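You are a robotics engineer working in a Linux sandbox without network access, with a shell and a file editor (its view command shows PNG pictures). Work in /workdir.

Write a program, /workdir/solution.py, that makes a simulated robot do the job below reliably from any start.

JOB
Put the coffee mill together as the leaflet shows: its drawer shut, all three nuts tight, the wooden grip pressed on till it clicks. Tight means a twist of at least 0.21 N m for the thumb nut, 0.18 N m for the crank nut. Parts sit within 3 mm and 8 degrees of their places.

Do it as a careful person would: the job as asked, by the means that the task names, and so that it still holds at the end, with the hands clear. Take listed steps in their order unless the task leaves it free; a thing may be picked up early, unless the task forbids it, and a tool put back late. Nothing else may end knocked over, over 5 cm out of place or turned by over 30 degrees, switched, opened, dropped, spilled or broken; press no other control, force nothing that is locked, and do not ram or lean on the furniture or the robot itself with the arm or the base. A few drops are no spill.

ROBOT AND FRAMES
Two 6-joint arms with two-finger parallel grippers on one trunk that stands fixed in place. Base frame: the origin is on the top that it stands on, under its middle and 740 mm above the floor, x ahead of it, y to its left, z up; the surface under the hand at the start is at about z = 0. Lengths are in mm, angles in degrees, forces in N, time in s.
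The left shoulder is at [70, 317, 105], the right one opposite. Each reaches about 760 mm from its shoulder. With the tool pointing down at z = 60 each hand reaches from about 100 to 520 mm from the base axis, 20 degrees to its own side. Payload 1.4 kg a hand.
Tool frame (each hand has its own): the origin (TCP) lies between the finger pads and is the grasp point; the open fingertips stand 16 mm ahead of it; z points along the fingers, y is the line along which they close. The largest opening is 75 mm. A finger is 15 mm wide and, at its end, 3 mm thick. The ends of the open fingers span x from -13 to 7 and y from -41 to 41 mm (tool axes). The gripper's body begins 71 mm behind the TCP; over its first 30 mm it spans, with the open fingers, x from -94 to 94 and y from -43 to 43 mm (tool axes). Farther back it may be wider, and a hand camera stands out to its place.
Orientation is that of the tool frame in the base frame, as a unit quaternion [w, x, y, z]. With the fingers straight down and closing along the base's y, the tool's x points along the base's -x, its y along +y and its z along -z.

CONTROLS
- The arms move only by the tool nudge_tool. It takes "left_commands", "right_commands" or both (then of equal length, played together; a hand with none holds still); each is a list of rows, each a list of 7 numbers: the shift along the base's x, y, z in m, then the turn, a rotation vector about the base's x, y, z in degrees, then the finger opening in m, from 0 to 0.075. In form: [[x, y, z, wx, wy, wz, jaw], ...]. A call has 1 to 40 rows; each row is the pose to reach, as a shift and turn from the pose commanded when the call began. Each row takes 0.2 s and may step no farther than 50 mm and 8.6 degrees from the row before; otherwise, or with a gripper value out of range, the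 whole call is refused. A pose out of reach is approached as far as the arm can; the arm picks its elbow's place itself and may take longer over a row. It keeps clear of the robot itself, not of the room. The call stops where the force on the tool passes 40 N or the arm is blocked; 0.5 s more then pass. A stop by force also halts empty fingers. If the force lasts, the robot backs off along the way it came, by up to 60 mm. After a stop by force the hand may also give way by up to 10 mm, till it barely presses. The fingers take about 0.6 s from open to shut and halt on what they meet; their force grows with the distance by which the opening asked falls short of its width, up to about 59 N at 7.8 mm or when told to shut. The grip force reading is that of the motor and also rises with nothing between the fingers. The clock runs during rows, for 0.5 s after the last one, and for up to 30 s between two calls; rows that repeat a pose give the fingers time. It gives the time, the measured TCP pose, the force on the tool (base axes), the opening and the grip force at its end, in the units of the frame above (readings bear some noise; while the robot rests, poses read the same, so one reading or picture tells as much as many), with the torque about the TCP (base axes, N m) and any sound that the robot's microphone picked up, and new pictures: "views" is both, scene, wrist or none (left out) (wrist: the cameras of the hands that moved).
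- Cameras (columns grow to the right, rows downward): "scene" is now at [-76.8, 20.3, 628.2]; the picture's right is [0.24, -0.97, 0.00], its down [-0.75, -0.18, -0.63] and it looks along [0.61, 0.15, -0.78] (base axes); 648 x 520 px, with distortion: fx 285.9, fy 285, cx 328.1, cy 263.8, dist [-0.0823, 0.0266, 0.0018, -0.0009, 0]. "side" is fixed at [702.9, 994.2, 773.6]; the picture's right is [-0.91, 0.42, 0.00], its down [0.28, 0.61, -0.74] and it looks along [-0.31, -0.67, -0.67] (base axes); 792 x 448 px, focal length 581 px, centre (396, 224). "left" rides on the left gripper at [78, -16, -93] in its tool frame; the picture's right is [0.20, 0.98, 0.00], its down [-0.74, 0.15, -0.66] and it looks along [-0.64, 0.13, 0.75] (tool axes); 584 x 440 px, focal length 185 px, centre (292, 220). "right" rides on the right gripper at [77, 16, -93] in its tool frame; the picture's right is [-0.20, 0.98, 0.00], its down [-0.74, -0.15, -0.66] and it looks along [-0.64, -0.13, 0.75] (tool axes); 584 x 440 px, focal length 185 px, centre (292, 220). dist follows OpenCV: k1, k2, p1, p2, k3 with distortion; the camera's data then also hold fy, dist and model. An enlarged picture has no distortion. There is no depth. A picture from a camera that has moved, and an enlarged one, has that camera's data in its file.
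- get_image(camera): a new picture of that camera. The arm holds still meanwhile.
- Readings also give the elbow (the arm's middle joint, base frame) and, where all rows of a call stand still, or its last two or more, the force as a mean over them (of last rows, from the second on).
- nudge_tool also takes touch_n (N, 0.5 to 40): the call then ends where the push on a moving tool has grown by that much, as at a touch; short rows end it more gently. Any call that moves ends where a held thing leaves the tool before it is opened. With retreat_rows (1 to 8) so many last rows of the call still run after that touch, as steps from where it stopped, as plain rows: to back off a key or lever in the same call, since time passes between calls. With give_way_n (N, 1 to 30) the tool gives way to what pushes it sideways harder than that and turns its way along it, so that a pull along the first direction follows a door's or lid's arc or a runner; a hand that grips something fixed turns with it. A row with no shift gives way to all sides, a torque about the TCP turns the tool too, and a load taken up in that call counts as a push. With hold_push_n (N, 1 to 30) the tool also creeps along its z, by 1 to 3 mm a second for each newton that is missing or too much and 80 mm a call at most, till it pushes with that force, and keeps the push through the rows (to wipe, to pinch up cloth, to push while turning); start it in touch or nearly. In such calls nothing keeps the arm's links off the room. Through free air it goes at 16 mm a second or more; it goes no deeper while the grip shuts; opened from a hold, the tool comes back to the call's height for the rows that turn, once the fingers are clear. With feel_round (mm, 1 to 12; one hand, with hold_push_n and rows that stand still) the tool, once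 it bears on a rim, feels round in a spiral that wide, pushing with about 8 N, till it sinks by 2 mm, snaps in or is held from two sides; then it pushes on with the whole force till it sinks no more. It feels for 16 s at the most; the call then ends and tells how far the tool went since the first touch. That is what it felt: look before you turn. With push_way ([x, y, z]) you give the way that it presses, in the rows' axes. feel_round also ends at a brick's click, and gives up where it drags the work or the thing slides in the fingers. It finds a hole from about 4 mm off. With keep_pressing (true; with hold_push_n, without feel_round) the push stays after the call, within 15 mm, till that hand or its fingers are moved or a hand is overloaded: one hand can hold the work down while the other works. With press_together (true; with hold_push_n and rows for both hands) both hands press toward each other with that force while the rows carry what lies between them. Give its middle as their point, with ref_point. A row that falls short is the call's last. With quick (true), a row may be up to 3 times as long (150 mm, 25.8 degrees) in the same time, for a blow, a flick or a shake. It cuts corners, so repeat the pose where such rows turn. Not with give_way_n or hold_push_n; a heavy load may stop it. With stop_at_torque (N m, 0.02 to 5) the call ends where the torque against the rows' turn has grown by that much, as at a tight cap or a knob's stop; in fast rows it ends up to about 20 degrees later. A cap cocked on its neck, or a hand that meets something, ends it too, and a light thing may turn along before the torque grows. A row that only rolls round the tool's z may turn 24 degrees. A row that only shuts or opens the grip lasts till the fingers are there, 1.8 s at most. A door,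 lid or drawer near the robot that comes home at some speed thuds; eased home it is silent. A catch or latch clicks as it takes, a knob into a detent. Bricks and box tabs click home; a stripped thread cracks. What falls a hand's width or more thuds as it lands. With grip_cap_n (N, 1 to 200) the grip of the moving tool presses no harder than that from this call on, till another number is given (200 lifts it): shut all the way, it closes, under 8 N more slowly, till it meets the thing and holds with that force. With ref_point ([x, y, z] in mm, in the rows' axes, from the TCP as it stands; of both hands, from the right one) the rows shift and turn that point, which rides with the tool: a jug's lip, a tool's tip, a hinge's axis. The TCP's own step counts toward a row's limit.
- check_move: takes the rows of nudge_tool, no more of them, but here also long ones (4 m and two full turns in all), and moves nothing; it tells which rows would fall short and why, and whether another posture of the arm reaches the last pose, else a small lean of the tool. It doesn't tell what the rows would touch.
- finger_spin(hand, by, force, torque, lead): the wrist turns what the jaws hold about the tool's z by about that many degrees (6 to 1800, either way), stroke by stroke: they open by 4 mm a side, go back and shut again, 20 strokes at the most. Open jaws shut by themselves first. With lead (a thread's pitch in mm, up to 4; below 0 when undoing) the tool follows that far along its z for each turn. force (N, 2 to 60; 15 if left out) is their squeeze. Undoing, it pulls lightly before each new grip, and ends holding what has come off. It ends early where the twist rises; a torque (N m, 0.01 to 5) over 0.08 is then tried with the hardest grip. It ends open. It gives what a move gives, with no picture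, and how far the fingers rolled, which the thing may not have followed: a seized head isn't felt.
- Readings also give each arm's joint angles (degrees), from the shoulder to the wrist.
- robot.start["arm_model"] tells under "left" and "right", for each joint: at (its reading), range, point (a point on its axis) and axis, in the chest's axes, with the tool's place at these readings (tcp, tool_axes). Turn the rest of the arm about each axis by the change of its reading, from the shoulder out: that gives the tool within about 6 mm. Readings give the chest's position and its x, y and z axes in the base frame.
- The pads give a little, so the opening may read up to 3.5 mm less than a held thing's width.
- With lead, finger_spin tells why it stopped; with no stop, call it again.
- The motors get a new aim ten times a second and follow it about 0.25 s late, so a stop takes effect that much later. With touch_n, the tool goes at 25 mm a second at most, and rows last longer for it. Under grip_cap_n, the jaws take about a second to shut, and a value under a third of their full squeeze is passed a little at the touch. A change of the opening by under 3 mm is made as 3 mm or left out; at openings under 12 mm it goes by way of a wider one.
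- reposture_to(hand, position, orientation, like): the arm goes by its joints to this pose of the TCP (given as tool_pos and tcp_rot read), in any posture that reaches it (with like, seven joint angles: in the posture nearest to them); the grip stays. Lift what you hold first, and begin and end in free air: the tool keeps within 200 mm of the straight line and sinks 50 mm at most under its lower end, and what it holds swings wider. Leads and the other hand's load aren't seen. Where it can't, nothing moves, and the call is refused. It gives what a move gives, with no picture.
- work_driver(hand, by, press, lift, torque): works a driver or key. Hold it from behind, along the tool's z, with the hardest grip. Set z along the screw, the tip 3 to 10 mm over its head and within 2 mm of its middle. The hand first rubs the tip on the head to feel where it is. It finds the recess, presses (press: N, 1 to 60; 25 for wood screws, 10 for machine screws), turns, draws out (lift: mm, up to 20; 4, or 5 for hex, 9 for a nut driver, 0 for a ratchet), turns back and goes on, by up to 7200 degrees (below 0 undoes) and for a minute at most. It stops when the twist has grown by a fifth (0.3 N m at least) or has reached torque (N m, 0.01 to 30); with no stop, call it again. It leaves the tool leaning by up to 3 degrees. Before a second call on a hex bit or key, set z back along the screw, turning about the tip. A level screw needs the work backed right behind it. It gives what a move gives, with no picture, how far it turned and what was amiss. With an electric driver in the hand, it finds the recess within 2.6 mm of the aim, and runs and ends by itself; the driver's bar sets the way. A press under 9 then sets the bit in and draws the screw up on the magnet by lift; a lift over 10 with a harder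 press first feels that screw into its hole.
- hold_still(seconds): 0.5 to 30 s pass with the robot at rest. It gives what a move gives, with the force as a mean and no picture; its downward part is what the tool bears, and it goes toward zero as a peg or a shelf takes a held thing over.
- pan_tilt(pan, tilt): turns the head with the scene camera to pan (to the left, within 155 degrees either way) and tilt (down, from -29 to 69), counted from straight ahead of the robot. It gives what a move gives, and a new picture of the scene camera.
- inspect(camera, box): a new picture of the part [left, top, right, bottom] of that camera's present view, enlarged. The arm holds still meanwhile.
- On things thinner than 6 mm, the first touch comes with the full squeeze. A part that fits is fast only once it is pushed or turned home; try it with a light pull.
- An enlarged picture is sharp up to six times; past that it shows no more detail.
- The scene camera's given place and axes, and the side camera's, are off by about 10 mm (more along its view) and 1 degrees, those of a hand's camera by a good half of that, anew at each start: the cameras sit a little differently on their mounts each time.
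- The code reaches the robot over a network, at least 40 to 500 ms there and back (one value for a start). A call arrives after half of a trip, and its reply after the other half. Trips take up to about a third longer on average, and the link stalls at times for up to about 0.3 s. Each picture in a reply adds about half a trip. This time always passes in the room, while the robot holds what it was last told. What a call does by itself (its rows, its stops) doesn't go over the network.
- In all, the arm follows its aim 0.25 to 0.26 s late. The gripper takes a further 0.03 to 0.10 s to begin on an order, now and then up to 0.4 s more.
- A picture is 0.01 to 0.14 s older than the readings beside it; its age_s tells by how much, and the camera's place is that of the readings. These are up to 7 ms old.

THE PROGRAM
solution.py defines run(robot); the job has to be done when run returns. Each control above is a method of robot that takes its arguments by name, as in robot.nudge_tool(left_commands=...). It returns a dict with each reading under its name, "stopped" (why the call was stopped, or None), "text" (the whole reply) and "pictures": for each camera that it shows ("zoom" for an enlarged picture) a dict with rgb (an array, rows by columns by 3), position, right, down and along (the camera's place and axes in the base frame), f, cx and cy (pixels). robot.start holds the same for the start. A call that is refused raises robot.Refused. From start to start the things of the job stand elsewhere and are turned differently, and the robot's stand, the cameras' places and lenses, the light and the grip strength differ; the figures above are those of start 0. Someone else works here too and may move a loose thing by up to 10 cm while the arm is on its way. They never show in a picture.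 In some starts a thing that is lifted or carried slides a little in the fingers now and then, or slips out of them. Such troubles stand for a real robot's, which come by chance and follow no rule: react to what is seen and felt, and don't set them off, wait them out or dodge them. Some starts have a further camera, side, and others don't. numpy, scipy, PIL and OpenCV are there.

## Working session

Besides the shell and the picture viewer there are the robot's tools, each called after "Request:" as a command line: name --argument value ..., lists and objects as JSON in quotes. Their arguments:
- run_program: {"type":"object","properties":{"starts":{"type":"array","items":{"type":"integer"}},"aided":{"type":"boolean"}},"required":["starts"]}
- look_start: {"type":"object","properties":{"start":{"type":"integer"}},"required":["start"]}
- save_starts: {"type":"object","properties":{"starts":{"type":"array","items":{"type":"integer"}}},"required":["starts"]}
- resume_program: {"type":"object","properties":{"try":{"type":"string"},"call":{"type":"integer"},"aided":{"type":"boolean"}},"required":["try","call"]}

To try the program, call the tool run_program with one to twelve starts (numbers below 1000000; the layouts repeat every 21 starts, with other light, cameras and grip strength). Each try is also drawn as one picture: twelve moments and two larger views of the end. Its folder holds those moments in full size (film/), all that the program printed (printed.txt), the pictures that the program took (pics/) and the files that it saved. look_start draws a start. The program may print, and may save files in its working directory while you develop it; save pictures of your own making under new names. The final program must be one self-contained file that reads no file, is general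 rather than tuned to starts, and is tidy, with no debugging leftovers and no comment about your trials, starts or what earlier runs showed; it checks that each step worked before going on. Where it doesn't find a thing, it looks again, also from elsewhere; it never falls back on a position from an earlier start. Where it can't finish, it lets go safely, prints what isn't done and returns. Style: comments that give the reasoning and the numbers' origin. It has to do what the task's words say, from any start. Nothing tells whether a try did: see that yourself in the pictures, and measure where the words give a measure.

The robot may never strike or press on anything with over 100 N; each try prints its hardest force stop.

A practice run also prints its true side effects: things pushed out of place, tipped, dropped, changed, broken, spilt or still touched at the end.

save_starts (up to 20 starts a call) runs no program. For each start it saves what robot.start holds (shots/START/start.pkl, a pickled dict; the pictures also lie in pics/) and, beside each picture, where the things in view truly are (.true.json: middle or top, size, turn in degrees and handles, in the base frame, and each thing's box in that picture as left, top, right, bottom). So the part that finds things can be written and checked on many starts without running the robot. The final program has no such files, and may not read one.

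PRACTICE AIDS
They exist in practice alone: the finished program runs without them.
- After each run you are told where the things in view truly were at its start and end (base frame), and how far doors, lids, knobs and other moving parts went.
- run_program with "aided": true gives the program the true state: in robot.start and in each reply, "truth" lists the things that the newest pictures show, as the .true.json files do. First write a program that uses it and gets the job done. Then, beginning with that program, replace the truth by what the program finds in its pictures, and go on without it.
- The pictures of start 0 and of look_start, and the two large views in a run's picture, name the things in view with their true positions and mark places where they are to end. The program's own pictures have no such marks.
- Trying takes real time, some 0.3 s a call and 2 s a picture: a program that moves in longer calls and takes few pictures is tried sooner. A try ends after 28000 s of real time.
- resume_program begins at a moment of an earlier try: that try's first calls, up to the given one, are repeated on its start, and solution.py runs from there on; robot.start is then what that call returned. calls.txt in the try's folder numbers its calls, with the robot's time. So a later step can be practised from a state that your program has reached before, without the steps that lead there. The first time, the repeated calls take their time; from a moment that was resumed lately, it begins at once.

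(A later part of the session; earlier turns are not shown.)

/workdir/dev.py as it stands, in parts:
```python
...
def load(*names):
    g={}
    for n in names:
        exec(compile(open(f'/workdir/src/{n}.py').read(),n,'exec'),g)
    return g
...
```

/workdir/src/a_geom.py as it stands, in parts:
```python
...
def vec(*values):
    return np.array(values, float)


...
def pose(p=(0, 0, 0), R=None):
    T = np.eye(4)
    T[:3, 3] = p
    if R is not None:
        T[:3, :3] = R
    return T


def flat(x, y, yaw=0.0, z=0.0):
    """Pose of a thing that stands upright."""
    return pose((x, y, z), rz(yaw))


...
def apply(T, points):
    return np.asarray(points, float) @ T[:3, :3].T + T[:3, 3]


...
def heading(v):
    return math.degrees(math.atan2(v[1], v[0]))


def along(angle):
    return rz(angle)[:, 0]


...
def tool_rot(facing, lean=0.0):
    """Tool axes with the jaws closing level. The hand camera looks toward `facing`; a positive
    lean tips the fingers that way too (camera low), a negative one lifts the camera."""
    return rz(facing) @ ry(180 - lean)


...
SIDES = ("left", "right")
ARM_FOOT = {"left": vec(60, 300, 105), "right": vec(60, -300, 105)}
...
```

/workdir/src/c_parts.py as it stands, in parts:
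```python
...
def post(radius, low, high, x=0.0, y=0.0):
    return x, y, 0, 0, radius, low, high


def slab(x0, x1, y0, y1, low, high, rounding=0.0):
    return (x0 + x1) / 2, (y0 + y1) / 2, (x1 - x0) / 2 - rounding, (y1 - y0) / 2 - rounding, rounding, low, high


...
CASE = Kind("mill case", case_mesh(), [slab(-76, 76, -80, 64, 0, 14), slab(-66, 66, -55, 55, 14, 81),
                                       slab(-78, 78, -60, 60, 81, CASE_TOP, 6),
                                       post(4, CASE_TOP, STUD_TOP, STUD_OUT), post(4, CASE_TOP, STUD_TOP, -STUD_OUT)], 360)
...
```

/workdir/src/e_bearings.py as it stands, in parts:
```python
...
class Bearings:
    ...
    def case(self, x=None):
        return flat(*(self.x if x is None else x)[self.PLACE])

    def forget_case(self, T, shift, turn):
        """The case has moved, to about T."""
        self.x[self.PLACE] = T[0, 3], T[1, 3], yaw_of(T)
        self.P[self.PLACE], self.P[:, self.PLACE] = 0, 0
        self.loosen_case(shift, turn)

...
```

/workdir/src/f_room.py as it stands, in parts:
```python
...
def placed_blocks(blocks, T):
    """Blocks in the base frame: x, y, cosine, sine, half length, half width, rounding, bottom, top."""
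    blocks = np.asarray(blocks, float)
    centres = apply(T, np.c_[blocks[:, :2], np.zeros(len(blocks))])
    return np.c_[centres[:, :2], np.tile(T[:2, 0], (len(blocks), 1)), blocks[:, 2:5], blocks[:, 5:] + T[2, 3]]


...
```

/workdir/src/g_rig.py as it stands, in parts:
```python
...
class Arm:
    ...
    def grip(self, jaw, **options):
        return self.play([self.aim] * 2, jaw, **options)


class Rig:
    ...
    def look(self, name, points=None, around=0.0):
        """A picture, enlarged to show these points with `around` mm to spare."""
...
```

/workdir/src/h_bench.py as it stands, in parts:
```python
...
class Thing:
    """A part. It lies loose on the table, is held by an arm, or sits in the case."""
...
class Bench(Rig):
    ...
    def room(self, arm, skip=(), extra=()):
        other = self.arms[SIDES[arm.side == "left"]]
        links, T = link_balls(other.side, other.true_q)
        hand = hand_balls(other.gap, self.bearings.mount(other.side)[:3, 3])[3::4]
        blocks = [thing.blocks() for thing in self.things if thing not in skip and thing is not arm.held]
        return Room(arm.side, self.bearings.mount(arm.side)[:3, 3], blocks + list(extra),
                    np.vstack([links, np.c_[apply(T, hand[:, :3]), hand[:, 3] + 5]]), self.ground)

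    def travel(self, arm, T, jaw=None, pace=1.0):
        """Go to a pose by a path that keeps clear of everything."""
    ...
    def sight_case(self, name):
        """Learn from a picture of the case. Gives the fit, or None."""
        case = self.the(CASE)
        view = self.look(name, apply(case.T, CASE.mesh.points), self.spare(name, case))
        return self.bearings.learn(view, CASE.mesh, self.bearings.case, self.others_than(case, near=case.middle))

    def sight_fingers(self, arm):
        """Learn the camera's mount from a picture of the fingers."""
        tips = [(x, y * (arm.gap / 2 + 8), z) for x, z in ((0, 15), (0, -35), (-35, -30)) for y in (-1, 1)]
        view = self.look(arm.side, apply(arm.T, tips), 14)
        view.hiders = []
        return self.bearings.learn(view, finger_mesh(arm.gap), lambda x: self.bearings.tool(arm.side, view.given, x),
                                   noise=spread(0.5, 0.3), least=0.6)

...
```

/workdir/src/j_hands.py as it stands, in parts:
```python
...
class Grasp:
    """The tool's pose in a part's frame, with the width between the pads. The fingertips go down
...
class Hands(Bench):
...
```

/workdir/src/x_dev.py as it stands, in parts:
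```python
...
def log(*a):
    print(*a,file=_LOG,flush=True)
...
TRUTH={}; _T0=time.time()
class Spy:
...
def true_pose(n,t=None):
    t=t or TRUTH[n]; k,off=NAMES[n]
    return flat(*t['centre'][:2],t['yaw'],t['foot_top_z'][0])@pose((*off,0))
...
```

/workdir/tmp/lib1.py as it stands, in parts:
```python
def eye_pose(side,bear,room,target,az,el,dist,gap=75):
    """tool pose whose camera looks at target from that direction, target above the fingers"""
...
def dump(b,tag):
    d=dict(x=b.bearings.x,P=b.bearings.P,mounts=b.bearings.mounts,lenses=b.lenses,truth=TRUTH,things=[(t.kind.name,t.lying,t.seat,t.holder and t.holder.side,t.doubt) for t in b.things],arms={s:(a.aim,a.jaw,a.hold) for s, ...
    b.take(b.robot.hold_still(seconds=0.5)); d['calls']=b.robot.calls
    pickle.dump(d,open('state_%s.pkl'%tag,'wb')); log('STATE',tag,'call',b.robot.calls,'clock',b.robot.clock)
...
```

```bash
cd /workdir; cat runs/026_start13/log.txt | cut -c1-230
```

```text
20 lag [-0.51 -1.49 -1.07] [-0.62  0.6  -0.55] dq [ 0.22  0.12 -0.16  0.21  1.06  0.36] F [ 0.8 -1.8  1.7] M [0.02, 0.02, 0.1] -23.0 [192.0, 212.0] -78.0 H [ 0.6  -0.19  1.1 ] [-0.4  0.1  0.5]
30 lag [-0.46 -1.59 -0.98] [-0.44  0.45 -1.03] dq [ 0.22 -0.06  0.07 -0.06  1.17  0.8 ] F [-0.6 -0.6  0.8] M [0.02, -0.16, 0.14] -32.0 [192.0, 212.0] -78.0 H [ 0.6  -0.19  1.1 ] [-0.3 -1.4  1. ]
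40 lag [-0.71 -1.24 -0.97] [-0.16  0.06 -1.15] dq [ 0.14 -0.37  0.47 -0.39  0.95  0.94] F [ 1.  -1.  -0.5] M [-0.03, -0.1, 0.13] -42.0 [192.0, 212.0] -78.0 H [ 0.6  -0.09  1.1 ] [-0.8  0.   0.5]
50 lag [-0.16 -1.28 -0.74] [ 0.02  0.36 -0.88] dq [-0.    0.18 -0.1   0.17  0.61  0.64] F [1.2 0.1 0.7] M [-0.01, 0.05, 0.11] -52.0 [192.0, 212.0] -78.0 H [ 0.8  -0.19  1.  ] [-0.4 -1.5  0.8]
60 lag [-0.24 -0.66 -0.6 ] [ 0.1   0.29 -1.24] dq [ 0.23  0.19 -0.13  0.24  0.94  1.14] F [ 0.8 -0.3  0.5] M [-0.1, -0.02, 0.13] -61.0 [192.0, 212.0] -78.0 H [ 0.7  -0.19  1.  ] [-0.9 -0.5  1.6]
70 lag [-0.55 -0.66 -0.54] [ 0.19  0.07 -1.26] dq [ 0.16  0.06 -0.    0.22  0.81  1.2 ] F [-2.  -0.5 -0.6] M [-0.12, -0.09, 0.17] -71.0 [192.0, 212.0] -78.0 H [ 0.7  -0.19  1.  ] [-1.5 -1.   1. ]
80 lag [-0.43 -1.24 -0.47] [ 0.32  0.08 -1.15] dq [-0.17  0.17 -0.14  0.36  0.35  1.03] F [-1.6  0.5  0.4] M [-0.01, -0.03, 0.15] -81.0 [192.0, 212.0] -79.0 H [ 0.8  -0.19  1.  ] [ 0.4 -0.7  0.6]
90 lag [-0.71 -0.65 -0.36] [ 0.39  0.01 -1.16] dq [-0.1   0.18 -0.2   0.55  0.28  1.24] F [-2.7 -1.3 -0.6] M [-0.11, -0.06, 0.16] -91.0 [192.0, 212.0] -79.0 H [ 0.9  -0.19  1.  ] [ 0.  -1.9  1. ]
100 lag [-0.49 -0.84 -0.49] [ 0.39  0.01 -1.2 ] dq [-0.2   0.29 -0.29  0.65  0.11  1.28] F [-1.7 -0.8 -0.7] M [-0.02, 0.02, 0.16] -101.0 [192.0, 212.0] -79.0 H [ 0.7  -0.29  0.8 ] [-1.7 -2.6 -0.4]
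20 lag [-0.11 -1.19 -1.17] [-0.39  0.29 -0.64] dq [ 0.14 -0.09  0.2  -0.27  0.79  0.56] F [0.4 0.9 1.3] M [-0.06, -0.04, 0.05] -109.0 [191.0, 212.0] -79.0 H [ 0.6  -0.29  0.8 ] [-1.1 -1.8  0.8]
30 lag [-0.56 -1.39 -0.98] [-0.61  0.59 -1.37] dq [ 0.49 -0.14  0.08 -0.12  1.68  1.23] F [ 0.2 -0.8  1.5] M [-0.1, -0.05, 0.16] -118.0 [191.0, 212.0] -80.0 H [ 0.6  -0.29  0.7 ] [-1.4 -1.2  0. ]
40 lag [-0.31 -1.64 -0.87] [-0.25  0.56 -1.38] dq [ 0.27  0.11 -0.09  0.12  1.33  1.1 ] F [ 1.  -1.1  1.1] M [-0.09, -0.03, 0.16] -127.0 [191.0, 212.0] -80.0 H [ 0.7  -0.29  0.7 ] [-1.1 -1.4  1.2]
50 lag [-0.56 -1.68 -0.84] [ 0.07  0.57 -1.9 ] dq [ 0.25  0.17 -0.15  0.27  1.45  1.61] F [ 1.5  0.4 -0.8] M [-0.2, -0.01, 0.21] -131.0 [191.0, 212.0] -81.0 H [ 0.8  -0.29  0.6 ] [-2.3 -2.1  0.4]
60 lag [-0.54 -1.76 -0.8 ] [ 0.28  0.46 -1.57] dq [-0.07  0.28 -0.23  0.42  0.84  1.27] F [-0.7 -0.3  0.8] M [-0.12, -0.13, 0.17] -141.0 [191.0, 212.0] -81.0 H [ 0.8  -0.29  0.6 ] [-2.7 -1.4  0.8]
70 lag [-0.45 -1.36 -0.84] [ 0.3   0.16 -2.16] dq [ 0.22  0.24 -0.12  0.37  1.36  2.  ] F [0.5 2.  2.5] M [-0.23, 0.02, 0.2] -150.0 [191.0, 212.0] -81.0 H [ 0.8  -0.29  0.6 ] [-1.5 -2.5  0.5]
80 lag [-0.73 -2.54 -0.67] [ 0.65 -0.05 -2.77] dq [-0.2   0.3  -0.24  0.66  1.11  2.53] F [-3.  -1.6 -0.4] M [-0.15, -0.03, 0.41] -159.0 [191.0, 212.0] -81.0 H [ 1.1  -0.39  0.6 ] [-1.7 -2.3  1.1]
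90 lag [-0.31 -2.15 -0.76] [ 0.41 -0.17 -2.02] dq [-0.26  0.28 -0.15  0.5   0.67  1.88] F [0.9 1.2 1.9] M [-0.21, 0.12, 0.22] -169.0 [191.0, 212.0] -81.0 H [ 1.7  -0.79  0.4 ] [-2.1 -2.5  0.7]
100 lag [-0.79 -2.24 -0.99] [ 0.37 -0.23 -1.92] dq [-0.34  0.21 -0.07  0.61  0.45  1.88] F [-1.3 -0.1  0. ] M [-0.18, 0.02, 0.19] -179.0 [191.0, 212.0] -81.0 H [ 1.5  -0.69  0.5 ] [-1.1 -1.7  0. ]
20 lag [ 0.19 -1.49 -1.77] [-0.71  0.43 -1.47] dq [ 0.48 -0.38  0.53 -0.9   1.65  1.61] F [ 0.4 -1.8  1.5] M [-0.06, -0.12, 0.16] 173.0 [191.0, 212.0] -81.0 H [ 1.3  -0.69  0.4 ] [-2.  -1.9  1.3]
30 lag [ 0.54 -1.79 -1.48] [-0.32  0.91 -1.63] dq [ 0.41  0.32 -0.2  -0.04  1.63  1.52] F [-0.3 -2.1  4.5] M [-0.08, -0.03, 0.2] 163.0 [191.0, 212.0] -81.0 H [ 1.4  -0.69  0.4 ] [-2.3 -1.4  1.2]
40 lag [ 0.69 -2.04 -1.37] [ 0.04  0.38 -1.81] dq [ 0.14  0.08  0.18 -0.4   1.27  1.56] F [-1.4 -2.2  2.8] M [-0.13, -0.03, 0.2] 153.0 [191.0, 212.0] -81.0 H [ 1.3  -0.69  0.5 ] [-1.1 -2.5  0.8]
50 lag [ 0.44 -1.28 -1.24] [ 0.21  0.22 -2.19] dq [ 0.36  0.01  0.25 -0.36  1.58  2.05] F [-2.4  0.6  3.1] M [-0.27, -0.05, 0.25] 144.0 [191.0, 212.0] -81.0 H [ 1.3  -0.59  0.6 ] [-2.3 -2.8  0.8]
60 lag [ 0.56 -2.36 -1.3 ] [ 1.03  0.37 -3.93] dq [ 0.16  0.43 -0.16  0.13  2.06  3.68] F [-1.8  0.  -0.3] M [-0.44, -0.08, 0.58] 137.0 [191.0, 212.0] -82.0 H [ 2.3  -0.89  0.4 ] [-3.4 -4.7  1.9]
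70 lag [-0.75 -2.56 -1.34] [ 0.79  0.27 -3.08] dq [-0.12  0.34 -0.18  0.56  1.38  2.77] F [-1.8 -0.1 -0.3] M [-0.18, -0.15, 0.46] 136.0 [191.0, 212.0] -82.0 H [ 2.6  -0.99  0.3 ] [-3.4 -3.6  1.2]
80 lag [-1.33 -2.14 -1.47] [ 0.01  0.52 -1.68] dq [-0.02  0.41 -0.25  0.82  0.99  1.4 ] F [-1.  -0.4 -0.2] M [-0.11, -0.04, 0.19] 137.0 [191.0, 212.0] -82.0 H [ 2.3  -0.69  0.6 ] [-2.9 -2.9  1.2]
90 lag [-1.41 -2.65 -1.06] [ 1.22 -0.17 -3.19] dq [-0.58  0.36 -0.37  1.13  0.49  3.19] F [-1.5 -0.5  0.1] M [-0.25, 0.07, 0.54] 135.0 [191.0, 212.0] -82.0 H [ 2.8  -0.99  0.4 ] [-3.5 -5.2  1.3]
[([355.0, 281.0, 202.0], 136.0, 1, [191.0, 212.0])] {'name': 'crank arm', 'centre': [359.0, 247.0, 191.0], 'size': [93.0, 24.0, 28.0], 'yaw': -82.0, 'tilt': 1, 'foot_top_z': [176.0, 206.0]}
STATE nutdone call 594 clock 841.6
```

```bash
cd /workdir
cat mont.py; ls shots/3 shots/3/pics 2>/dev/null | head -20; ./py mont.py tmp/a.png 5 0.5 $(for i in 0 1 2 3 4 5 6 7 8 9 10 11 12 13 14 15 16 17 18 19; do ls shots/$i/pics/*scene.png shots/$i/*scene.png 2>/dev/null | head -1; done)
```

```text
import sys
from PIL import Image, ImageDraw
def mont(files,out,cols=2,scale=1.0,label=True):
    ims=[Image.open(f).convert('RGB') for f in files]
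    if scale!=1: ims=[i.resize((int(i.width*scale),int(i.height*scale)),Image.LANCZOS) for i in ims]
    w=max(i.width for i in ims);h=max(i.height for i in ims)
    rows=(len(ims)+cols-1)//cols
    W=Image.new('RGB',(w*cols,h*rows))
    d=ImageDraw.Draw(W)
    for k,i in enumerate(ims):
        W.paste(i,((k%cols)*w,(k//cols)*h))
        if label: d.text(((k%cols)*w+3,(k//cols)*h+3),files[k].split('/')[-1],fill=(255,255,0))
    W.save(out)
if __name__=='__main__':
    mont(sys.argv[4:],sys.argv[1],int(sys.argv[2]),float(sys.argv[3]))
shots/3:
pics
start.pkl

shots/3/pics:
000_left.json
000_left.png
000_left.true.json
000_right.json
000_right.png
000_right.true.json
000_scene.json
000_scene.png
000_scene.true.json
000_side.json
000_side.png
000_side.true.json
```

View /workdir/tmp/a.png

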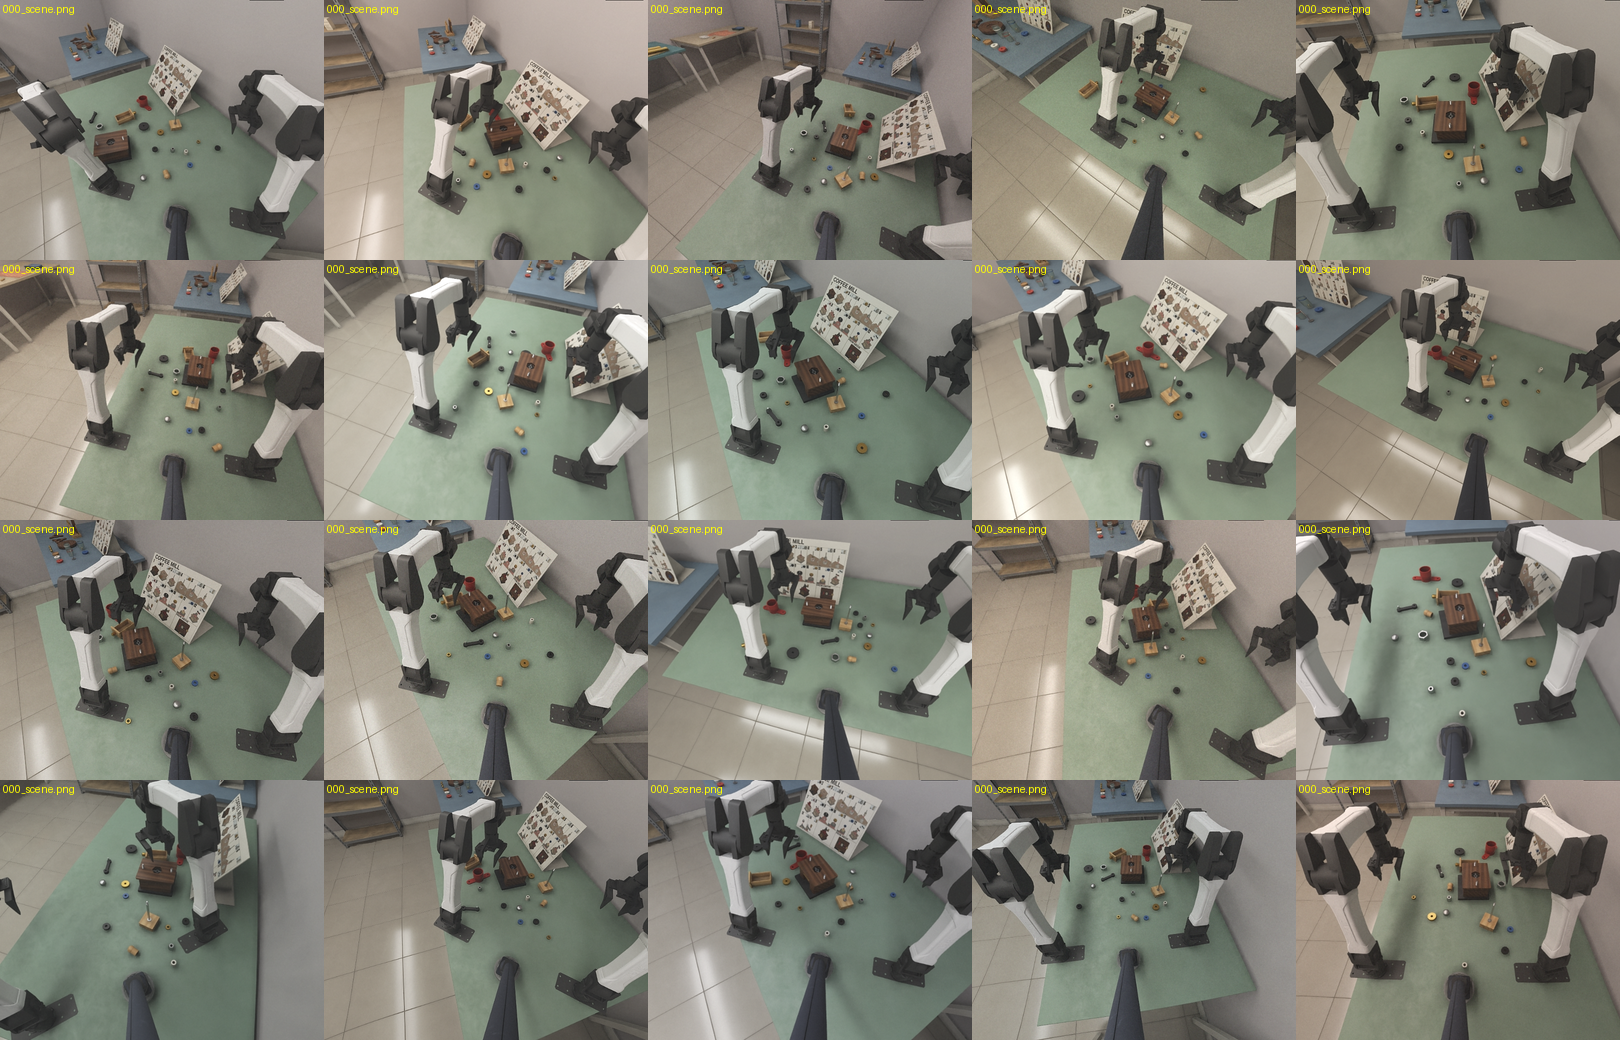

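```bash
cd /workdir; python3 - <<'E'
import json
for k in (0,4,12):
    for t in json.load(open(f'shots/{k}/pics/000_scene.true.json')).get('things',[]) if isinstance(json.load(open(f'shots/{k}/pics/000_scene.true.json')),dict) else json.load(open(f'shots/{k}/pics/000_scene.true.json')):
        if 'leaf' in t['name'] or 'block' in t['name']: print(k,t)
import pickle
d=pickle.load(open('runs/026_start13/state_nutdone.pkl','rb')); print(d['truth'].get('mill leaflet'),d['truth'].get('spindle block'))
E
cat > tmp/e11.py <<'E'
def tile(b,name,box):
    b.box_around=lambda n,p: box
    v=b.look(name); del b.box_around; return v
def run(robot):
    robot=Spy(robot); b=Hands(robot); B=b.bearings; idx={}
    def mark(tag): idx.setdefault(tag,[]).append(robot.n-1)
    def parkat(side,az): return pose(ARM_FOOT[side]*(1,1,0)+vec(0,0,270)+190*along(az),tool_rot(az,45))
    for side in SIDES:
        a=b.arms[side]; b.travel(a,parkat(side,a.q[0]))
        b.sight_fingers(a); a.grip(45); b.sight_fingers(a); a.grip(75)
    b.look('scene'); mark('first')
    b.travel(b.arms['left'],parkat('left',62))
    b.look('scene'); mark('whole')
    W,H=648,520
    for i in range(2):
        for j in range(2): tile(b,'scene',[i*W*0.45,j*H*0.45,i*W*0.45+W*0.55,j*H*0.45+H*0.55]); mark('tiles')
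    B.forget_case(true_pose('mill case'),0.4,0.4); b.things=[Thing(CASE,true_pose('mill case'),b)]
    b.sight_case('scene'); mark('case')
    for n,t in list(TRUTH.items()):
        if n=='mill case': continue
        b.look('scene',vec(*t['centre']),max(t['size'])/2+25); mark(n)
    ceiling=placed_blocks([slab(-2000,2000,-2000,2000,0,155)],np.eye(4)); old=b.room
    lf=TRUTH.get('mill leaflet'); extra=[]
    if lf: extra=[placed_blocks([slab(-lf['size'][0]/2,lf['size'][0]/2,-lf['size'][1]/2,lf['size'][1]/2,0,300)],flat(*lf['centre'][:2],lf['yaw']))]
    for n,t in TRUTH.items():
        if n in ('steel spindle',): extra.append(placed_blocks([post(30,0,160)],flat(*t['centre'][:2])))
    b.room=lambda arm,skip=(),e=(): old(arm,skip,extra)
    a=b.arms['left']; C=B.case()[:3,3]; hd=heading(C-ARM_FOOT['left'])
    for target,az,el,dist in [(apply(B.case(),(0,0,60)),hd,40,380),(apply(B.case(),(0,0,60)),hd-20,45,320),(vec(230,560,0),55,55,320),(C+150*along(hd+20),hd,50,350),(vec(330,150,0),-25,55,320)]:
        E=eye_pose('left',B,b.room(a),target,az,el,dist)
        if E is None: log('no eye',target); continue
        try: b.travel(a,E)
        except Trouble as e: log(e); continue
        if target[2]>0: b.sight_case('left'); mark('handcase')
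        b.look('left'); mark('hand')
        tile(b,'left',[131,0,453,242]); mark('handtile')
    pickle.dump((idx,TRUTH,B.x),open('idx.pkl','wb'))
E
./mk tmp/lib1.py tmp/e11.py
```

```text
{'name': 'mill leaflet', 'centre': [694.0, 153.0, 133.0], 'size': [420.0, 193.0, 265.0], 'yaw': -144.0, 'tilt': 0, 'foot_top_z': [0.0, 265.0]} {'name': 'spindle block', 'centre': [253.0, 190.0, 13.0], 'size': [60.0, 60.0, 26.0], 'yaw': -139.0, 'tilt': 0, 'foot_top_z': [0.0, 26.0]}
```

Request:
run_program --starts '[21,22,23,24,25,26,27,28,29,30,31]' --aided true

```text
start 21: the program ran to its end; ended at 31 s after 42 calls; force stops 0; side effects: none; picture: runs/027_start21/film.png
truly, at the start (base frame, mm): mill case middle [239.0, 362.0, 55.0], turned 117.0 degrees; grounds drawer middle [466.0, 395.0, 22.0], turned 44.0 degrees; outer burr middle [359.0, 520.0, 11.0], turned 119.0 degrees; steel spindle middle [468.0, 95.0, 81.0], turned -155.0 degrees; thrust washer middle [386.0, -47.0, 4.0], turned -94.0 degrees; cone burr middle [302.0, 76.0, 11.0], turned -43.0 degrees; spindle sleeve middle [301.0, 9.0, 14.0], turned 38.0 degrees; red hopper middle [612.0, 335.0, 29.0], turned -125.0 degrees; hopper cover middle [421.0, 269.0, 8.0], turned 24.0 degrees; notched grind ring middle [402.0, 165.0, 6.0], turned -106.0 degrees; lock ring middle [242.0, -20.0, 4.0], turned 123.0 degrees; crank arm middle [426.0, 609.0, 14.0], turned 11.0 degrees; thumb nut middle [286.0, 165.0, 8.0], turned 51.0 degrees; thumb nut middle [365.0, -146.0, 8.0], turned -68.0 degrees; crank nut middle [131.0, 175.0, 10.0], turned -128.0 degrees; wooden crank grip middle [168.0, 77.0, 13.0], turned 32.0 degrees
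truly, at the end (base frame, mm): mill case middle [239.0, 362.0, 55.0], turned 117.0 degrees; grounds drawer middle [466.0, 395.0, 22.0], turned 44.0 degrees; outer burr middle [359.0, 520.0, 11.0], turned 119.0 degrees; steel spindle middle [468.0, 95.0, 81.0], turned -155.0 degrees; thrust washer middle [386.0, -47.0, 4.0], turned -94.0 degrees; cone burr middle [302.0, 76.0, 11.0], turned -43.0 degrees; spindle sleeve middle [301.0, 9.0, 14.0], turned 38.0 degrees; red hopper middle [612.0, 335.0, 29.0], turned -125.0 degrees; hopper cover middle [421.0, 269.0, 8.0], turned 24.0 degrees; notched grind ring middle [402.0, 165.0, 6.0], turned -106.0 degrees; lock ring middle [242.0, -20.0, 4.0], turned 123.0 degrees; crank arm middle [426.0, 609.0, 14.0], turned 11.0 degrees; thumb nut middle [286.0, 165.0, 8.0], turned 51.0 degrees; thumb nut middle [365.0, -146.0, 8.0], turned -68.0 degrees; crank nut middle [131.0, 175.0, 10.0], turned -128.0 degrees; wooden crank grip middle [168.0, 77.0, 13.0], turned 32.0 degrees

start 22: the program ran to its end; ended at 59 s after 50 calls; force stops 0; side effects: none; picture: runs/027_start22/film.png
truly, at the start (base frame, mm): mill case middle [428.0, 193.0, 55.0], turned -46.0 degrees; grounds drawer middle [436.0, 442.0, 22.0], turned -102.0 degrees; outer burr middle [166.0, 411.0, 11.0], turned 13.0 degrees; steel spindle middle [292.0, 121.0, 81.0], turned -147.0 degrees; thrust washer middle [334.0, -91.0, 4.0], turned -59.0 degrees; cone burr middle [138.0, 272.0, 11.0], turned 168.0 degrees; spindle sleeve middle [335.0, 46.0, 14.0], turned -52.0 degrees; red hopper middle [602.0, 323.0, 29.0], turned 51.0 degrees; hopper cover middle [549.0, 577.0, 8.0], turned 82.0 degrees; notched grind ring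 middle [220.0, 180.0, 6.0], turned -48.0 degrees; lock ring middle [154.0, 194.0, 4.0], turned 61.0 degrees; crank arm middle [276.0, 363.0, 14.0], turned 82.0 degrees; thumb nut middle [355.0, -50.0, 8.0], turned 131.0 degrees; thumb nut middle [217.0, 34.0, 8.0], turned 117.0 degrees; crank nut middle [449.0, -92.0, 10.0], turned -72.0 degrees; wooden crank grip middle [240.0, 263.0, 13.0], turned -167.0 degrees
truly, at the end (base frame, mm): mill case middle [428.0, 193.0, 55.0], turned -46.0 degrees; grounds drawer middle [436.0, 442.0, 22.0], turned -102.0 degrees; outer burr middle [166.0, 411.0, 11.0], turned 13.0 degrees; steel spindle middle [292.0, 121.0, 81.0], turned -147.0 degrees; thrust washer middle [334.0, -91.0, 4.0], turned -59.0 degrees; cone burr middle [138.0, 272.0, 11.0], turned 168.0 degrees; spindle sleeve middle [335.0, 46.0, 14.0], turned -52.0 degrees; red hopper middle [602.0, 323.0, 29.0], turned 51.0 degrees; hopper cover middle [549.0, 577.0, 8.0], turned 82.0 degrees; notched grind ring middle [220.0, 180.0, 6.0], turned -48.0 degrees; lock ring middle [154.0, 194.0, 4.0], turned 61.0 degrees; crank arm middle [276.0, 363.0, 14.0], turned 82.0 degrees; thumb nut middle [355.0, -50.0, 8.0], turned 131.0 degrees; thumb nut middle [217.0, 34.0, 8.0], turned 117.0 degrees; crank nut middle [449.0, -92.0, 10.0], turned -72.0 degrees; wooden crank grip middle [240.0, 263.0, 13.0], turned -167.0 degrees

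start 23: the program ran to its end; ended at 54 s after 50 calls; force stops 0; side effects: none; picture: runs/027_start23/film.png
truly, at the start (base frame, mm): mill case middle [402.0, 71.0, 55.0], turned -177.0 degrees; grounds drawer middle [702.0, 110.0, 22.0], turned -66.0 degrees; outer burr middle [382.0, 298.0, 11.0], turned -168.0 degrees; steel spindle middle [206.0, -1.0, 81.0], turned 143.0 degrees; thrust washer middle [254.0, 171.0, 4.0], turned 23.0 degrees; cone burr middle [246.0, 301.0, 11.0], turned -80.0 degrees; spindle sleeve middle [377.0, -93.0, 14.0], turned 180.0 degrees; red hopper middle [589.0, -25.0, 29.0], turned 150.0 degrees; hopper cover middle [733.0, -40.0, 8.0], turned 177.0 degrees; notched grind ring middle [289.0, -137.0, 6.0], turned -75.0 degrees; lock ring middle [242.0, 79.0, 4.0], turned -148.0 degrees; crank arm middle [498.0, 212.0, 14.0], turned -151.0 degrees; thumb nut middle [97.0, 132.0, 8.0], turned -16.0 degrees; thumb nut middle [393.0, 220.0, 8.0], turned -179.0 degrees; crank nut middle [162.0, 78.0, 10.0], turned 168.0 degrees; wooden crank grip middle [266.0, -80.0, 13.0], turned -167.0 degrees
truly, at the end (base frame, mm): mill case middle [402.0, 71.0, 55.0], turned -177.0 degrees; grounds drawer middle [702.0, 110.0, 22.0], turned -66.0 degrees; outer burr middle [382.0, 298.0, 11.0], turned -168.0 degrees; steel spindle middle [206.0, -1.0, 81.0], turned 143.0 degrees; thrust washer middle [254.0, 171.0, 4.0], turned 23.0 degrees; cone burr middle [246.0, 301.0, 11.0], turned -80.0 degrees; spindle sleeve middle [377.0, -93.0, 14.0], turned 180.0 degrees; red hopper middle [589.0, -25.0, 29.0], turned 150.0 degrees; hopper cover middle [733.0, -40.0, 8.0], turned 177.0 degrees; notched grind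 ring middle [289.0, -137.0, 6.0], turned -75.0 degrees; lock ring middle [242.0, 79.0, 4.0], turned -148.0 degrees; crank arm middle [498.0, 212.0, 14.0], turned -151.0 degrees; thumb nut middle [97.0, 132.0, 8.0], turned -16.0 degrees; thumb nut middle [393.0, 220.0, 8.0], turned -179.0 degrees; crank nut middle [162.0, 78.0, 10.0], turned 168.0 degrees; wooden crank grip middle [266.0, -80.0, 13.0], turned -167.0 degrees

start 24: the program ran to its end; ended at 33 s after 46 calls; force stops 0; side effects: none; picture: runs/027_start24/film.png
truly, at the start (base frame, mm): mill case middle [332.0, 210.0, 55.0], turned -91.0 degrees; grounds drawer middle [231.0, 570.0, 22.0], turned 83.0 degrees; outer burr middle [235.0, 450.0, 11.0], turned -56.0 degrees; steel spindle middle [309.0, 71.0, 81.0], turned -96.0 degrees; thrust washer middle [96.0, 166.0, 4.0], turned 98.0 degrees; cone burr middle [264.0, -6.0, 11.0], turned 172.0 degrees; spindle sleeve middle [217.0, 190.0, 14.0], turned 50.0 degrees; red hopper middle [405.0, 519.0, 29.0], turned -110.0 degrees; hopper cover middle [272.0, 364.0, 8.0], turned 111.0 degrees; notched grind ring middle [608.0, -3.0, 6.0], turned 22.0 degrees; lock ring middle [489.0, 229.0, 4.0], turned 2.0 degrees; crank arm middle [168.0, 246.0, 14.0], turned -84.0 degrees; thumb nut middle [172.0, -71.0, 8.0], turned 6.0 degrees; thumb nut middle [462.0, 355.0, 8.0], turned -34.0 degrees; crank nut middle [191.0, 63.0, 10.0], turned 98.0 degrees; wooden crank grip middle [293.0, -89.0, 13.0], turned 66.0 degrees
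truly, at the end (base frame, mm): mill case middle [332.0, 210.0, 55.0], turned -91.0 degrees; grounds drawer middle [231.0, 570.0, 22.0], turned 83.0 degrees; outer burr middle [235.0, 450.0, 11.0], turned -56.0 degrees; steel spindle middle [309.0, 71.0, 81.0], turned -96.0 degrees; thrust washer middle [96.0, 166.0, 4.0], turned 98.0 degrees; cone burr middle [264.0, -6.0, 11.0], turned 172.0 degrees; spindle sleeve middle [217.0, 190.0, 14.0], turned 50.0 degrees; red hopper middle [405.0, 519.0, 29.0], turned -110.0 degrees; hopper cover middle [272.0, 364.0, 8.0], turned 111.0 degrees; notched grind ring middle [608.0, -3.0, 6.0], turned 22.0 degrees; lock ring middle [489.0, 229.0, 4.0], turned 2.0 degrees; crank arm middle [168.0, 246.0, 14.0], turned -84.0 degrees; thumb nut middle [172.0, -71.0, 8.0], turned 6.0 degrees; thumb nut middle [462.0, 355.0, 8.0], turned -34.0 degrees; crank nut middle [191.0, 63.0, 10.0], turned 98.0 degrees; wooden crank grip middle [293.0, -89.0, 13.0], turned 66.0 degrees

start 25: the program ran to its end; ended at 57 s after 50 calls; force stops 0; side effects: none; picture: runs/027_start25/film.png
truly, at the start (base frame, mm): mill case middle [394.0, -4.0, 55.0], turned 174.0 degrees; grounds drawer middle [543.0, 97.0, 22.0], turned -179.0 degrees; outer burr middle [582.0, 200.0, 11.0], turned -170.0 degrees; steel spindle middle [205.0, -73.0, 81.0], turned -179.0 degrees; thrust washer middle [286.0, -125.0, 4.0], turned 162.0 degrees; cone burr middle [139.0, -15.0, 11.0], turned 51.0 degrees; spindle sleeve middle [370.0, 109.0, 14.0], turned -57.0 degrees; red hopper middle [594.0, -140.0, 29.0], turned 173.0 degrees; hopper cover middle [731.0, -59.0, 8.0], turned 7.0 degrees; notched grind ring middle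 [263.0, 11.0, 6.0], turned 91.0 degrees; lock ring middle [170.0, -240.0, 4.0], turned -85.0 degrees; crank arm middle [720.0, 83.0, 14.0], turned 141.0 degrees; thumb nut middle [456.0, 176.0, 8.0], turned 157.0 degrees; thumb nut middle [318.0, 203.0, 8.0], turned 25.0 degrees; crank nut middle [143.0, -103.0, 10.0], turned 87.0 degrees; wooden crank grip middle [279.0, -293.0, 13.0], turned -5.0 degrees
truly, at the end (base frame, mm): mill case middle [394.0, -4.0, 55.0], turned 174.0 degrees; grounds drawer middle [543.0, 97.0, 22.0], turned -179.0 degrees; outer burr middle [582.0, 200.0, 11.0], turned -170.0 degrees; steel spindle middle [205.0, -73.0, 81.0], turned -179.0 degrees; thrust washer middle [286.0, -125.0, 4.0], turned 162.0 degrees; cone burr middle [139.0, -15.0, 11.0], turned 51.0 degrees; spindle sleeve middle [370.0, 109.0, 14.0], turned -57.0 degrees; red hopper middle [594.0, -140.0, 29.0], turned 173.0 degrees; hopper cover middle [731.0, -59.0, 8.0], turned 7.0 degrees; notched grind ring middle [263.0, 11.0, 6.0], turned 91.0 degrees; lock ring middle [170.0, -240.0, 4.0], turned -85.0 degrees; crank arm middle [720.0, 83.0, 14.0], turned 141.0 degrees; thumb nut middle [456.0, 176.0, 8.0], turned 157.0 degrees; thumb nut middle [318.0, 203.0, 8.0], turned 25.0 degrees; crank nut middle [143.0, -103.0, 10.0], turned 87.0 degrees; wooden crank grip middle [279.0, -293.0, 13.0], turned -5.0 degrees

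start 26: the program ran to its end; ended at 43 s after 47 calls; force stops 0; side effects: none; picture: runs/027_start26/film.png
truly, at the start (base frame, mm): mill case middle [495.0, -50.0, 55.0], turned 180.0 degrees; grounds drawer middle [667.0, 10.0, 22.0], turned 104.0 degrees; outer burr middle [498.0, 63.0, 11.0], turned -177.0 degrees; steel spindle middle [301.0, -45.0, 81.0], turned 177.0 degrees; thrust washer middle [341.0, 225.0, 4.0], turned -130.0 degrees; cone burr middle [305.0, -177.0, 11.0], turned 115.0 degrees; spindle sleeve middle [428.0, 59.0, 14.0], turned 29.0 degrees; red hopper middle [696.0, -147.0, 29.0], turned 172.0 degrees; hopper cover middle [599.0, 160.0, 8.0], turned 115.0 degrees; notched grind ring middle [355.0, 47.0, 6.0], turned 39.0 degrees; lock ring middle [164.0, -46.0, 4.0], turned -69.0 degrees; crank arm middle [461.0, 180.0, 14.0], turned 82.0 degrees; thumb nut middle [176.0, -100.0, 8.0], turned -75.0 degrees; thumb nut middle [417.0, -200.0, 8.0], turned 0.0 degrees; crank nut middle [198.0, 59.0, 10.0], turned 60.0 degrees; wooden crank grip middle [112.0, -168.0, 13.0], turned 125.0 degrees
truly, at the end (base frame, mm): mill case middle [495.0, -50.0, 55.0], turned 180.0 degrees; grounds drawer middle [667.0, 10.0, 22.0], turned 104.0 degrees; outer burr middle [498.0, 63.0, 11.0], turned -177.0 degrees; steel spindle middle [301.0, -45.0, 81.0], turned 177.0 degrees; thrust washer middle [341.0, 225.0, 4.0], turned -130.0 degrees; cone burr middle [305.0, -177.0, 11.0], turned 115.0 degrees; spindle sleeve middle [428.0, 59.0, 14.0], turned 29.0 degrees; red hopper middle [696.0, -147.0, 29.0], turned 172.0 degrees; hopper cover middle [599.0, 160.0, 8.0], turned 115.0 degrees; notched grind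 ring middle [355.0, 47.0, 6.0], turned 39.0 degrees; lock ring middle [164.0, -46.0, 4.0], turned -69.0 degrees; crank arm middle [461.0, 180.0, 14.0], turned 82.0 degrees; thumb nut middle [176.0, -100.0, 8.0], turned -75.0 degrees; thumb nut middle [417.0, -200.0, 8.0], turned 0.0 degrees; crank nut middle [198.0, 59.0, 10.0], turned 60.0 degrees; wooden crank grip middle [112.0, -168.0, 13.0], turned 125.0 degrees

start 27: the program ran to its end; ended at 33 s after 47 calls; force stops 0; side effects: none; picture: runs/027_start27/film.png
truly, at the start (base frame, mm): mill case middle [428.0, -22.0, 55.0], turned 177.0 degrees; grounds drawer middle [463.0, 232.0, 22.0], turned 59.0 degrees; outer burr middle [742.0, 110.0, 11.0], turned 2.0 degrees; steel spindle middle [251.0, 39.0, 81.0], turned -151.0 degrees; thrust washer middle [238.0, -110.0, 4.0], turned -134.0 degrees; cone burr middle [154.0, 236.0, 11.0], turned 154.0 degrees; spindle sleeve middle [289.0, -101.0, 14.0], turned 100.0 degrees; red hopper middle [654.0, -111.0, 29.0], turned -157.0 degrees; hopper cover middle [581.0, 1.0, 8.0], turned 88.0 degrees; notched grind ring middle [283.0, 125.0, 6.0], turned -68.0 degrees; lock ring middle [70.0, -84.0, 4.0], turned -102.0 degrees; crank arm middle [614.0, 226.0, 14.0], turned -162.0 degrees; thumb nut middle [435.0, 104.0, 8.0], turned 13.0 degrees; thumb nut middle [307.0, 195.0, 8.0], turned 133.0 degrees; crank nut middle [568.0, 85.0, 10.0], turned 163.0 degrees; wooden crank grip middle [139.0, -51.0, 13.0], turned 65.0 degrees
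truly, at the end (base frame, mm): mill case middle [428.0, -22.0, 55.0], turned 177.0 degrees; grounds drawer middle [463.0, 232.0, 22.0], turned 59.0 degrees; outer burr middle [742.0, 110.0, 11.0], turned 2.0 degrees; steel spindle middle [251.0, 39.0, 81.0], turned -151.0 degrees; thrust washer middle [238.0, -110.0, 4.0], turned -134.0 degrees; cone burr middle [154.0, 236.0, 11.0], turned 154.0 degrees; spindle sleeve middle [289.0, -101.0, 14.0], turned 100.0 degrees; red hopper middle [654.0, -111.0, 29.0], turned -157.0 degrees; hopper cover middle [581.0, 1.0, 8.0], turned 88.0 degrees; notched grind ring middle [283.0, 125.0, 6.0], turned -68.0 degrees; lock ring middle [70.0, -84.0, 4.0], turned -102.0 degrees; crank arm middle [614.0, 226.0, 14.0], turned -162.0 degrees; thumb nut middle [435.0, 104.0, 8.0], turned 13.0 degrees; thumb nut middle [307.0, 195.0, 8.0], turned 133.0 degrees; crank nut middle [568.0, 85.0, 10.0], turned 163.0 degrees; wooden crank grip middle [139.0, -51.0, 13.0], turned 65.0 degrees

start 28: the program ran to its end; ended at 55 s after 50 calls; force stops 0; side effects: none; picture: runs/027_start28/film.png
truly, at the start (base frame, mm): mill case middle [395.0, 175.0, 55.0], turned -140.0 degrees; grounds drawer middle [643.0, 490.0, 22.0], turned 24.0 degrees; outer burr middle [370.0, 315.0, 11.0], turned -133.0 degrees; steel spindle middle [317.0, 53.0, 81.0], turned -150.0 degrees; thrust washer middle [271.0, 246.0, 4.0], turned -33.0 degrees; cone burr middle [506.0, 77.0, 11.0], turned -84.0 degrees; spindle sleeve middle [202.0, 64.0, 14.0], turned -77.0 degrees; red hopper middle [537.0, 348.0, 29.0], turned -162.0 degrees; hopper cover middle [375.0, 437.0, 8.0], turned -72.0 degrees; notched grind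 ring middle [165.0, -76.0, 6.0], turned -120.0 degrees; lock ring middle [297.0, -57.0, 4.0], turned -68.0 degrees; crank arm middle [194.0, 274.0, 14.0], turned 57.0 degrees; thumb nut middle [429.0, -144.0, 8.0], turned 15.0 degrees; thumb nut middle [276.0, 357.0, 8.0], turned 168.0 degrees; crank nut middle [181.0, 142.0, 10.0], turned -148.0 degrees; wooden crank grip middle [442.0, 54.0, 13.0], turned 138.0 degrees
truly, at the end (base frame, mm): mill case middle [395.0, 175.0, 55.0], turned -140.0 degrees; grounds drawer middle [643.0, 490.0, 22.0], turned 24.0 degrees; outer burr middle [370.0, 315.0, 11.0], turned -133.0 degrees; steel spindle middle [317.0, 53.0, 81.0], turned -150.0 degrees; thrust washer middle [271.0, 246.0, 4.0], turned -33.0 degrees; cone burr middle [506.0, 77.0, 11.0], turned -84.0 degrees; spindle sleeve middle [202.0, 64.0, 14.0], turned -77.0 degrees; red hopper middle [537.0, 348.0, 29.0], turned -162.0 degrees; hopper cover middle [375.0, 437.0, 8.0], turned -72.0 degrees; notched grind ring middle [165.0, -76.0, 6.0], turned -120.0 degrees; lock ring middle [297.0, -57.0, 4.0], turned -68.0 degrees; crank arm middle [194.0, 274.0, 14.0], turned 57.0 degrees; thumb nut middle [429.0, -144.0, 8.0], turned 15.0 degrees; thumb nut middle [276.0, 357.0, 8.0], turned 168.0 degrees; crank nut middle [181.0, 142.0, 10.0], turned -148.0 degrees; wooden crank grip middle [442.0, 54.0, 13.0], turned 138.0 degrees

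start 29: the program ran to its end; ended at 53 s after 50 calls; force stops 0; side effects: none; picture: runs/027_start29/film.png
truly, at the start (base frame, mm): mill case middle [365.0, 121.0, 55.0], turned 21.0 degrees; grounds drawer middle [501.0, 230.0, 22.0], turned -141.0 degrees; outer burr middle [488.0, 360.0, 11.0], turned -44.0 degrees; steel spindle middle [332.0, -49.0, 81.0], turned -135.0 degrees; thrust washer middle [335.0, 314.0, 4.0], turned -102.0 degrees; cone burr middle [197.0, 152.0, 11.0], turned -93.0 degrees; spindle sleeve middle [239.0, 182.0, 14.0], turned 39.0 degrees; red hopper middle [592.0, 80.0, 29.0], turned -118.0 degrees; hopper cover middle [270.0, 344.0, 8.0], turned 142.0 degrees; notched grind ring middle [251.0, -89.0, 6.0], turned 0.0 degrees; lock ring middle [183.0, -191.0, 4.0], turned 46.0 degrees; crank arm middle [447.0, 437.0, 14.0], turned -83.0 degrees; thumb nut middle [353.0, -132.0, 8.0], turned 39.0 degrees; thumb nut middle [414.0, -90.0, 8.0], turned 34.0 degrees; crank nut middle [117.0, 15.0, 10.0], turned 167.0 degrees; wooden crank grip middle [508.0, -10.0, 13.0], turned 90.0 degrees
truly, at the end (base frame, mm): mill case middle [365.0, 121.0, 55.0], turned 21.0 degrees; grounds drawer middle [501.0, 230.0, 22.0], turned -141.0 degrees; outer burr middle [488.0, 360.0, 11.0], turned -44.0 degrees; steel spindle middle [332.0, -49.0, 81.0], turned -135.0 degrees; thrust washer middle [335.0, 314.0, 4.0], turned -102.0 degrees; cone burr middle [197.0, 152.0, 11.0], turned -93.0 degrees; spindle sleeve middle [239.0, 182.0, 14.0], turned 39.0 degrees; red hopper middle [592.0, 80.0, 29.0], turned -118.0 degrees; hopper cover middle [270.0, 344.0, 8.0], turned 142.0 degrees; notched grind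 ring middle [251.0, -89.0, 6.0], turned 0.0 degrees; lock ring middle [183.0, -191.0, 4.0], turned 46.0 degrees; crank arm middle [447.0, 437.0, 14.0], turned -83.0 degrees; thumb nut middle [353.0, -132.0, 8.0], turned 39.0 degrees; thumb nut middle [414.0, -90.0, 8.0], turned 34.0 degrees; crank nut middle [117.0, 15.0, 10.0], turned 167.0 degrees; wooden crank grip middle [508.0, -10.0, 13.0], turned 90.0 degrees

start 30: the program ran to its end; ended at 42 s after 46 calls; force stops 0; side effects: none; picture: runs/027_start30/film.png
truly, at the start (base frame, mm): mill case middle [344.0, 211.0, 55.0], turned -92.0 degrees; grounds drawer middle [435.0, 556.0, 22.0], turned 119.0 degrees; outer burr middle [286.0, 517.0, 11.0], turned 43.0 degrees; steel spindle middle [323.0, 60.0, 81.0], turned -59.0 degrees; thrust washer middle [384.0, -198.0, 4.0], turned -103.0 degrees; cone burr middle [180.0, 214.0, 11.0], turned 69.0 degrees; spindle sleeve middle [521.0, -182.0, 14.0], turned 24.0 degrees; red hopper middle [374.0, 386.0, 29.0], turned -91.0 degrees; hopper cover middle [477.0, 213.0, 8.0], turned 173.0 degrees; notched grind ring middle [247.0, -57.0, 6.0], turned 13.0 degrees; lock ring middle [149.0, -15.0, 4.0], turned -77.0 degrees; crank arm middle [199.0, 408.0, 14.0], turned 151.0 degrees; thumb nut middle [406.0, -118.0, 8.0], turned -20.0 degrees; thumb nut middle [209.0, 37.0, 8.0], turned 120.0 degrees; crank nut middle [184.0, 114.0, 10.0], turned 58.0 degrees; wooden crank grip middle [492.0, 83.0, 13.0], turned 141.0 degrees
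truly, at the end (base frame, mm): mill case middle [344.0, 211.0, 55.0], turned -92.0 degrees; grounds drawer middle [435.0, 556.0, 22.0], turned 119.0 degrees; outer burr middle [286.0, 517.0, 11.0], turned 43.0 degrees; steel spindle middle [323.0, 60.0, 81.0], turned -59.0 degrees; thrust washer middle [384.0, -198.0, 4.0], turned -103.0 degrees; cone burr middle [180.0, 214.0, 11.0], turned 69.0 degrees; spindle sleeve middle [521.0, -182.0, 14.0], turned 24.0 degrees; red hopper middle [374.0, 386.0, 29.0], turned -91.0 degrees; hopper cover middle [477.0, 213.0, 8.0], turned 173.0 degrees; notched grind ring middle [247.0, -57.0, 6.0], turned 13.0 degrees; lock ring middle [149.0, -15.0, 4.0], turned -77.0 degrees; crank arm middle [199.0, 408.0, 14.0], turned 151.0 degrees; thumb nut middle [406.0, -118.0, 8.0], turned -20.0 degrees; thumb nut middle [209.0, 37.0, 8.0], turned 120.0 degrees; crank nut middle [184.0, 114.0, 10.0], turned 58.0 degrees; wooden crank grip middle [492.0, 83.0, 13.0], turned 141.0 degrees

start 31: the program ran to its end; ended at 46 s after 46 calls; force stops 0; side effects: none; picture: runs/027_start31/film.png
truly, at the start (base frame, mm): mill case middle [331.0, 238.0, 55.0], turned -151.0 degrees; grounds drawer middle [452.0, 366.0, 22.0], turned -120.0 degrees; outer burr middle [374.0, 457.0, 11.0], turned -118.0 degrees; steel spindle middle [327.0, 37.0, 81.0], turned -131.0 degrees; thrust washer middle [34.0, 183.0, 4.0], turned 69.0 degrees; cone burr middle [249.0, 115.0, 11.0], turned 30.0 degrees; spindle sleeve middle [194.0, 55.0, 14.0], turned 26.0 degrees; red hopper middle [567.0, 468.0, 29.0], turned -128.0 degrees; hopper cover middle [630.0, 394.0, 8.0], turned -103.0 degrees; notched grind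 ring middle [289.0, -111.0, 6.0], turned -103.0 degrees; lock ring middle [238.0, -34.0, 4.0], turned -98.0 degrees; crank arm middle [458.0, 521.0, 14.0], turned 48.0 degrees; thumb nut middle [214.0, 158.0, 8.0], turned -53.0 degrees; thumb nut middle [100.0, -46.0, 8.0], turned 7.0 degrees; crank nut middle [132.0, 24.0, 10.0], turned 110.0 degrees; wooden crank grip middle [216.0, 318.0, 13.0], turned -49.0 degrees
truly, at the end (base frame, mm): mill case middle [331.0, 238.0, 55.0], turned -151.0 degrees; grounds drawer middle [452.0, 366.0, 22.0], turned -120.0 degrees; outer burr middle [374.0, 457.0, 11.0], turned -118.0 degrees; steel spindle middle [327.0, 37.0, 81.0], turned -131.0 degrees; thrust washer middle [34.0, 183.0, 4.0], turned 69.0 degrees; cone burr middle [249.0, 115.0, 11.0], turned 30.0 degrees; spindle sleeve middle [194.0, 55.0, 14.0], turned 26.0 degrees; red hopper middle [567.0, 468.0, 29.0], turned -128.0 degrees; hopper cover middle [630.0, 394.0, 8.0], turned -103.0 degrees; notched grind ring middle [289.0, -111.0, 6.0], turned -103.0 degrees; lock ring middle [238.0, -34.0, 4.0], turned -98.0 degrees; crank arm middle [458.0, 521.0, 14.0], turned 48.0 degrees; thumb nut middle [214.0, 158.0, 8.0], turned -53.0 degrees; thumb nut middle [100.0, -46.0, 8.0], turned 7.0 degrees; crank nut middle [132.0, 24.0, 10.0], turned 110.0 degrees; wooden crank grip middle [216.0, 318.0, 13.0], turned -49.0 degrees
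```

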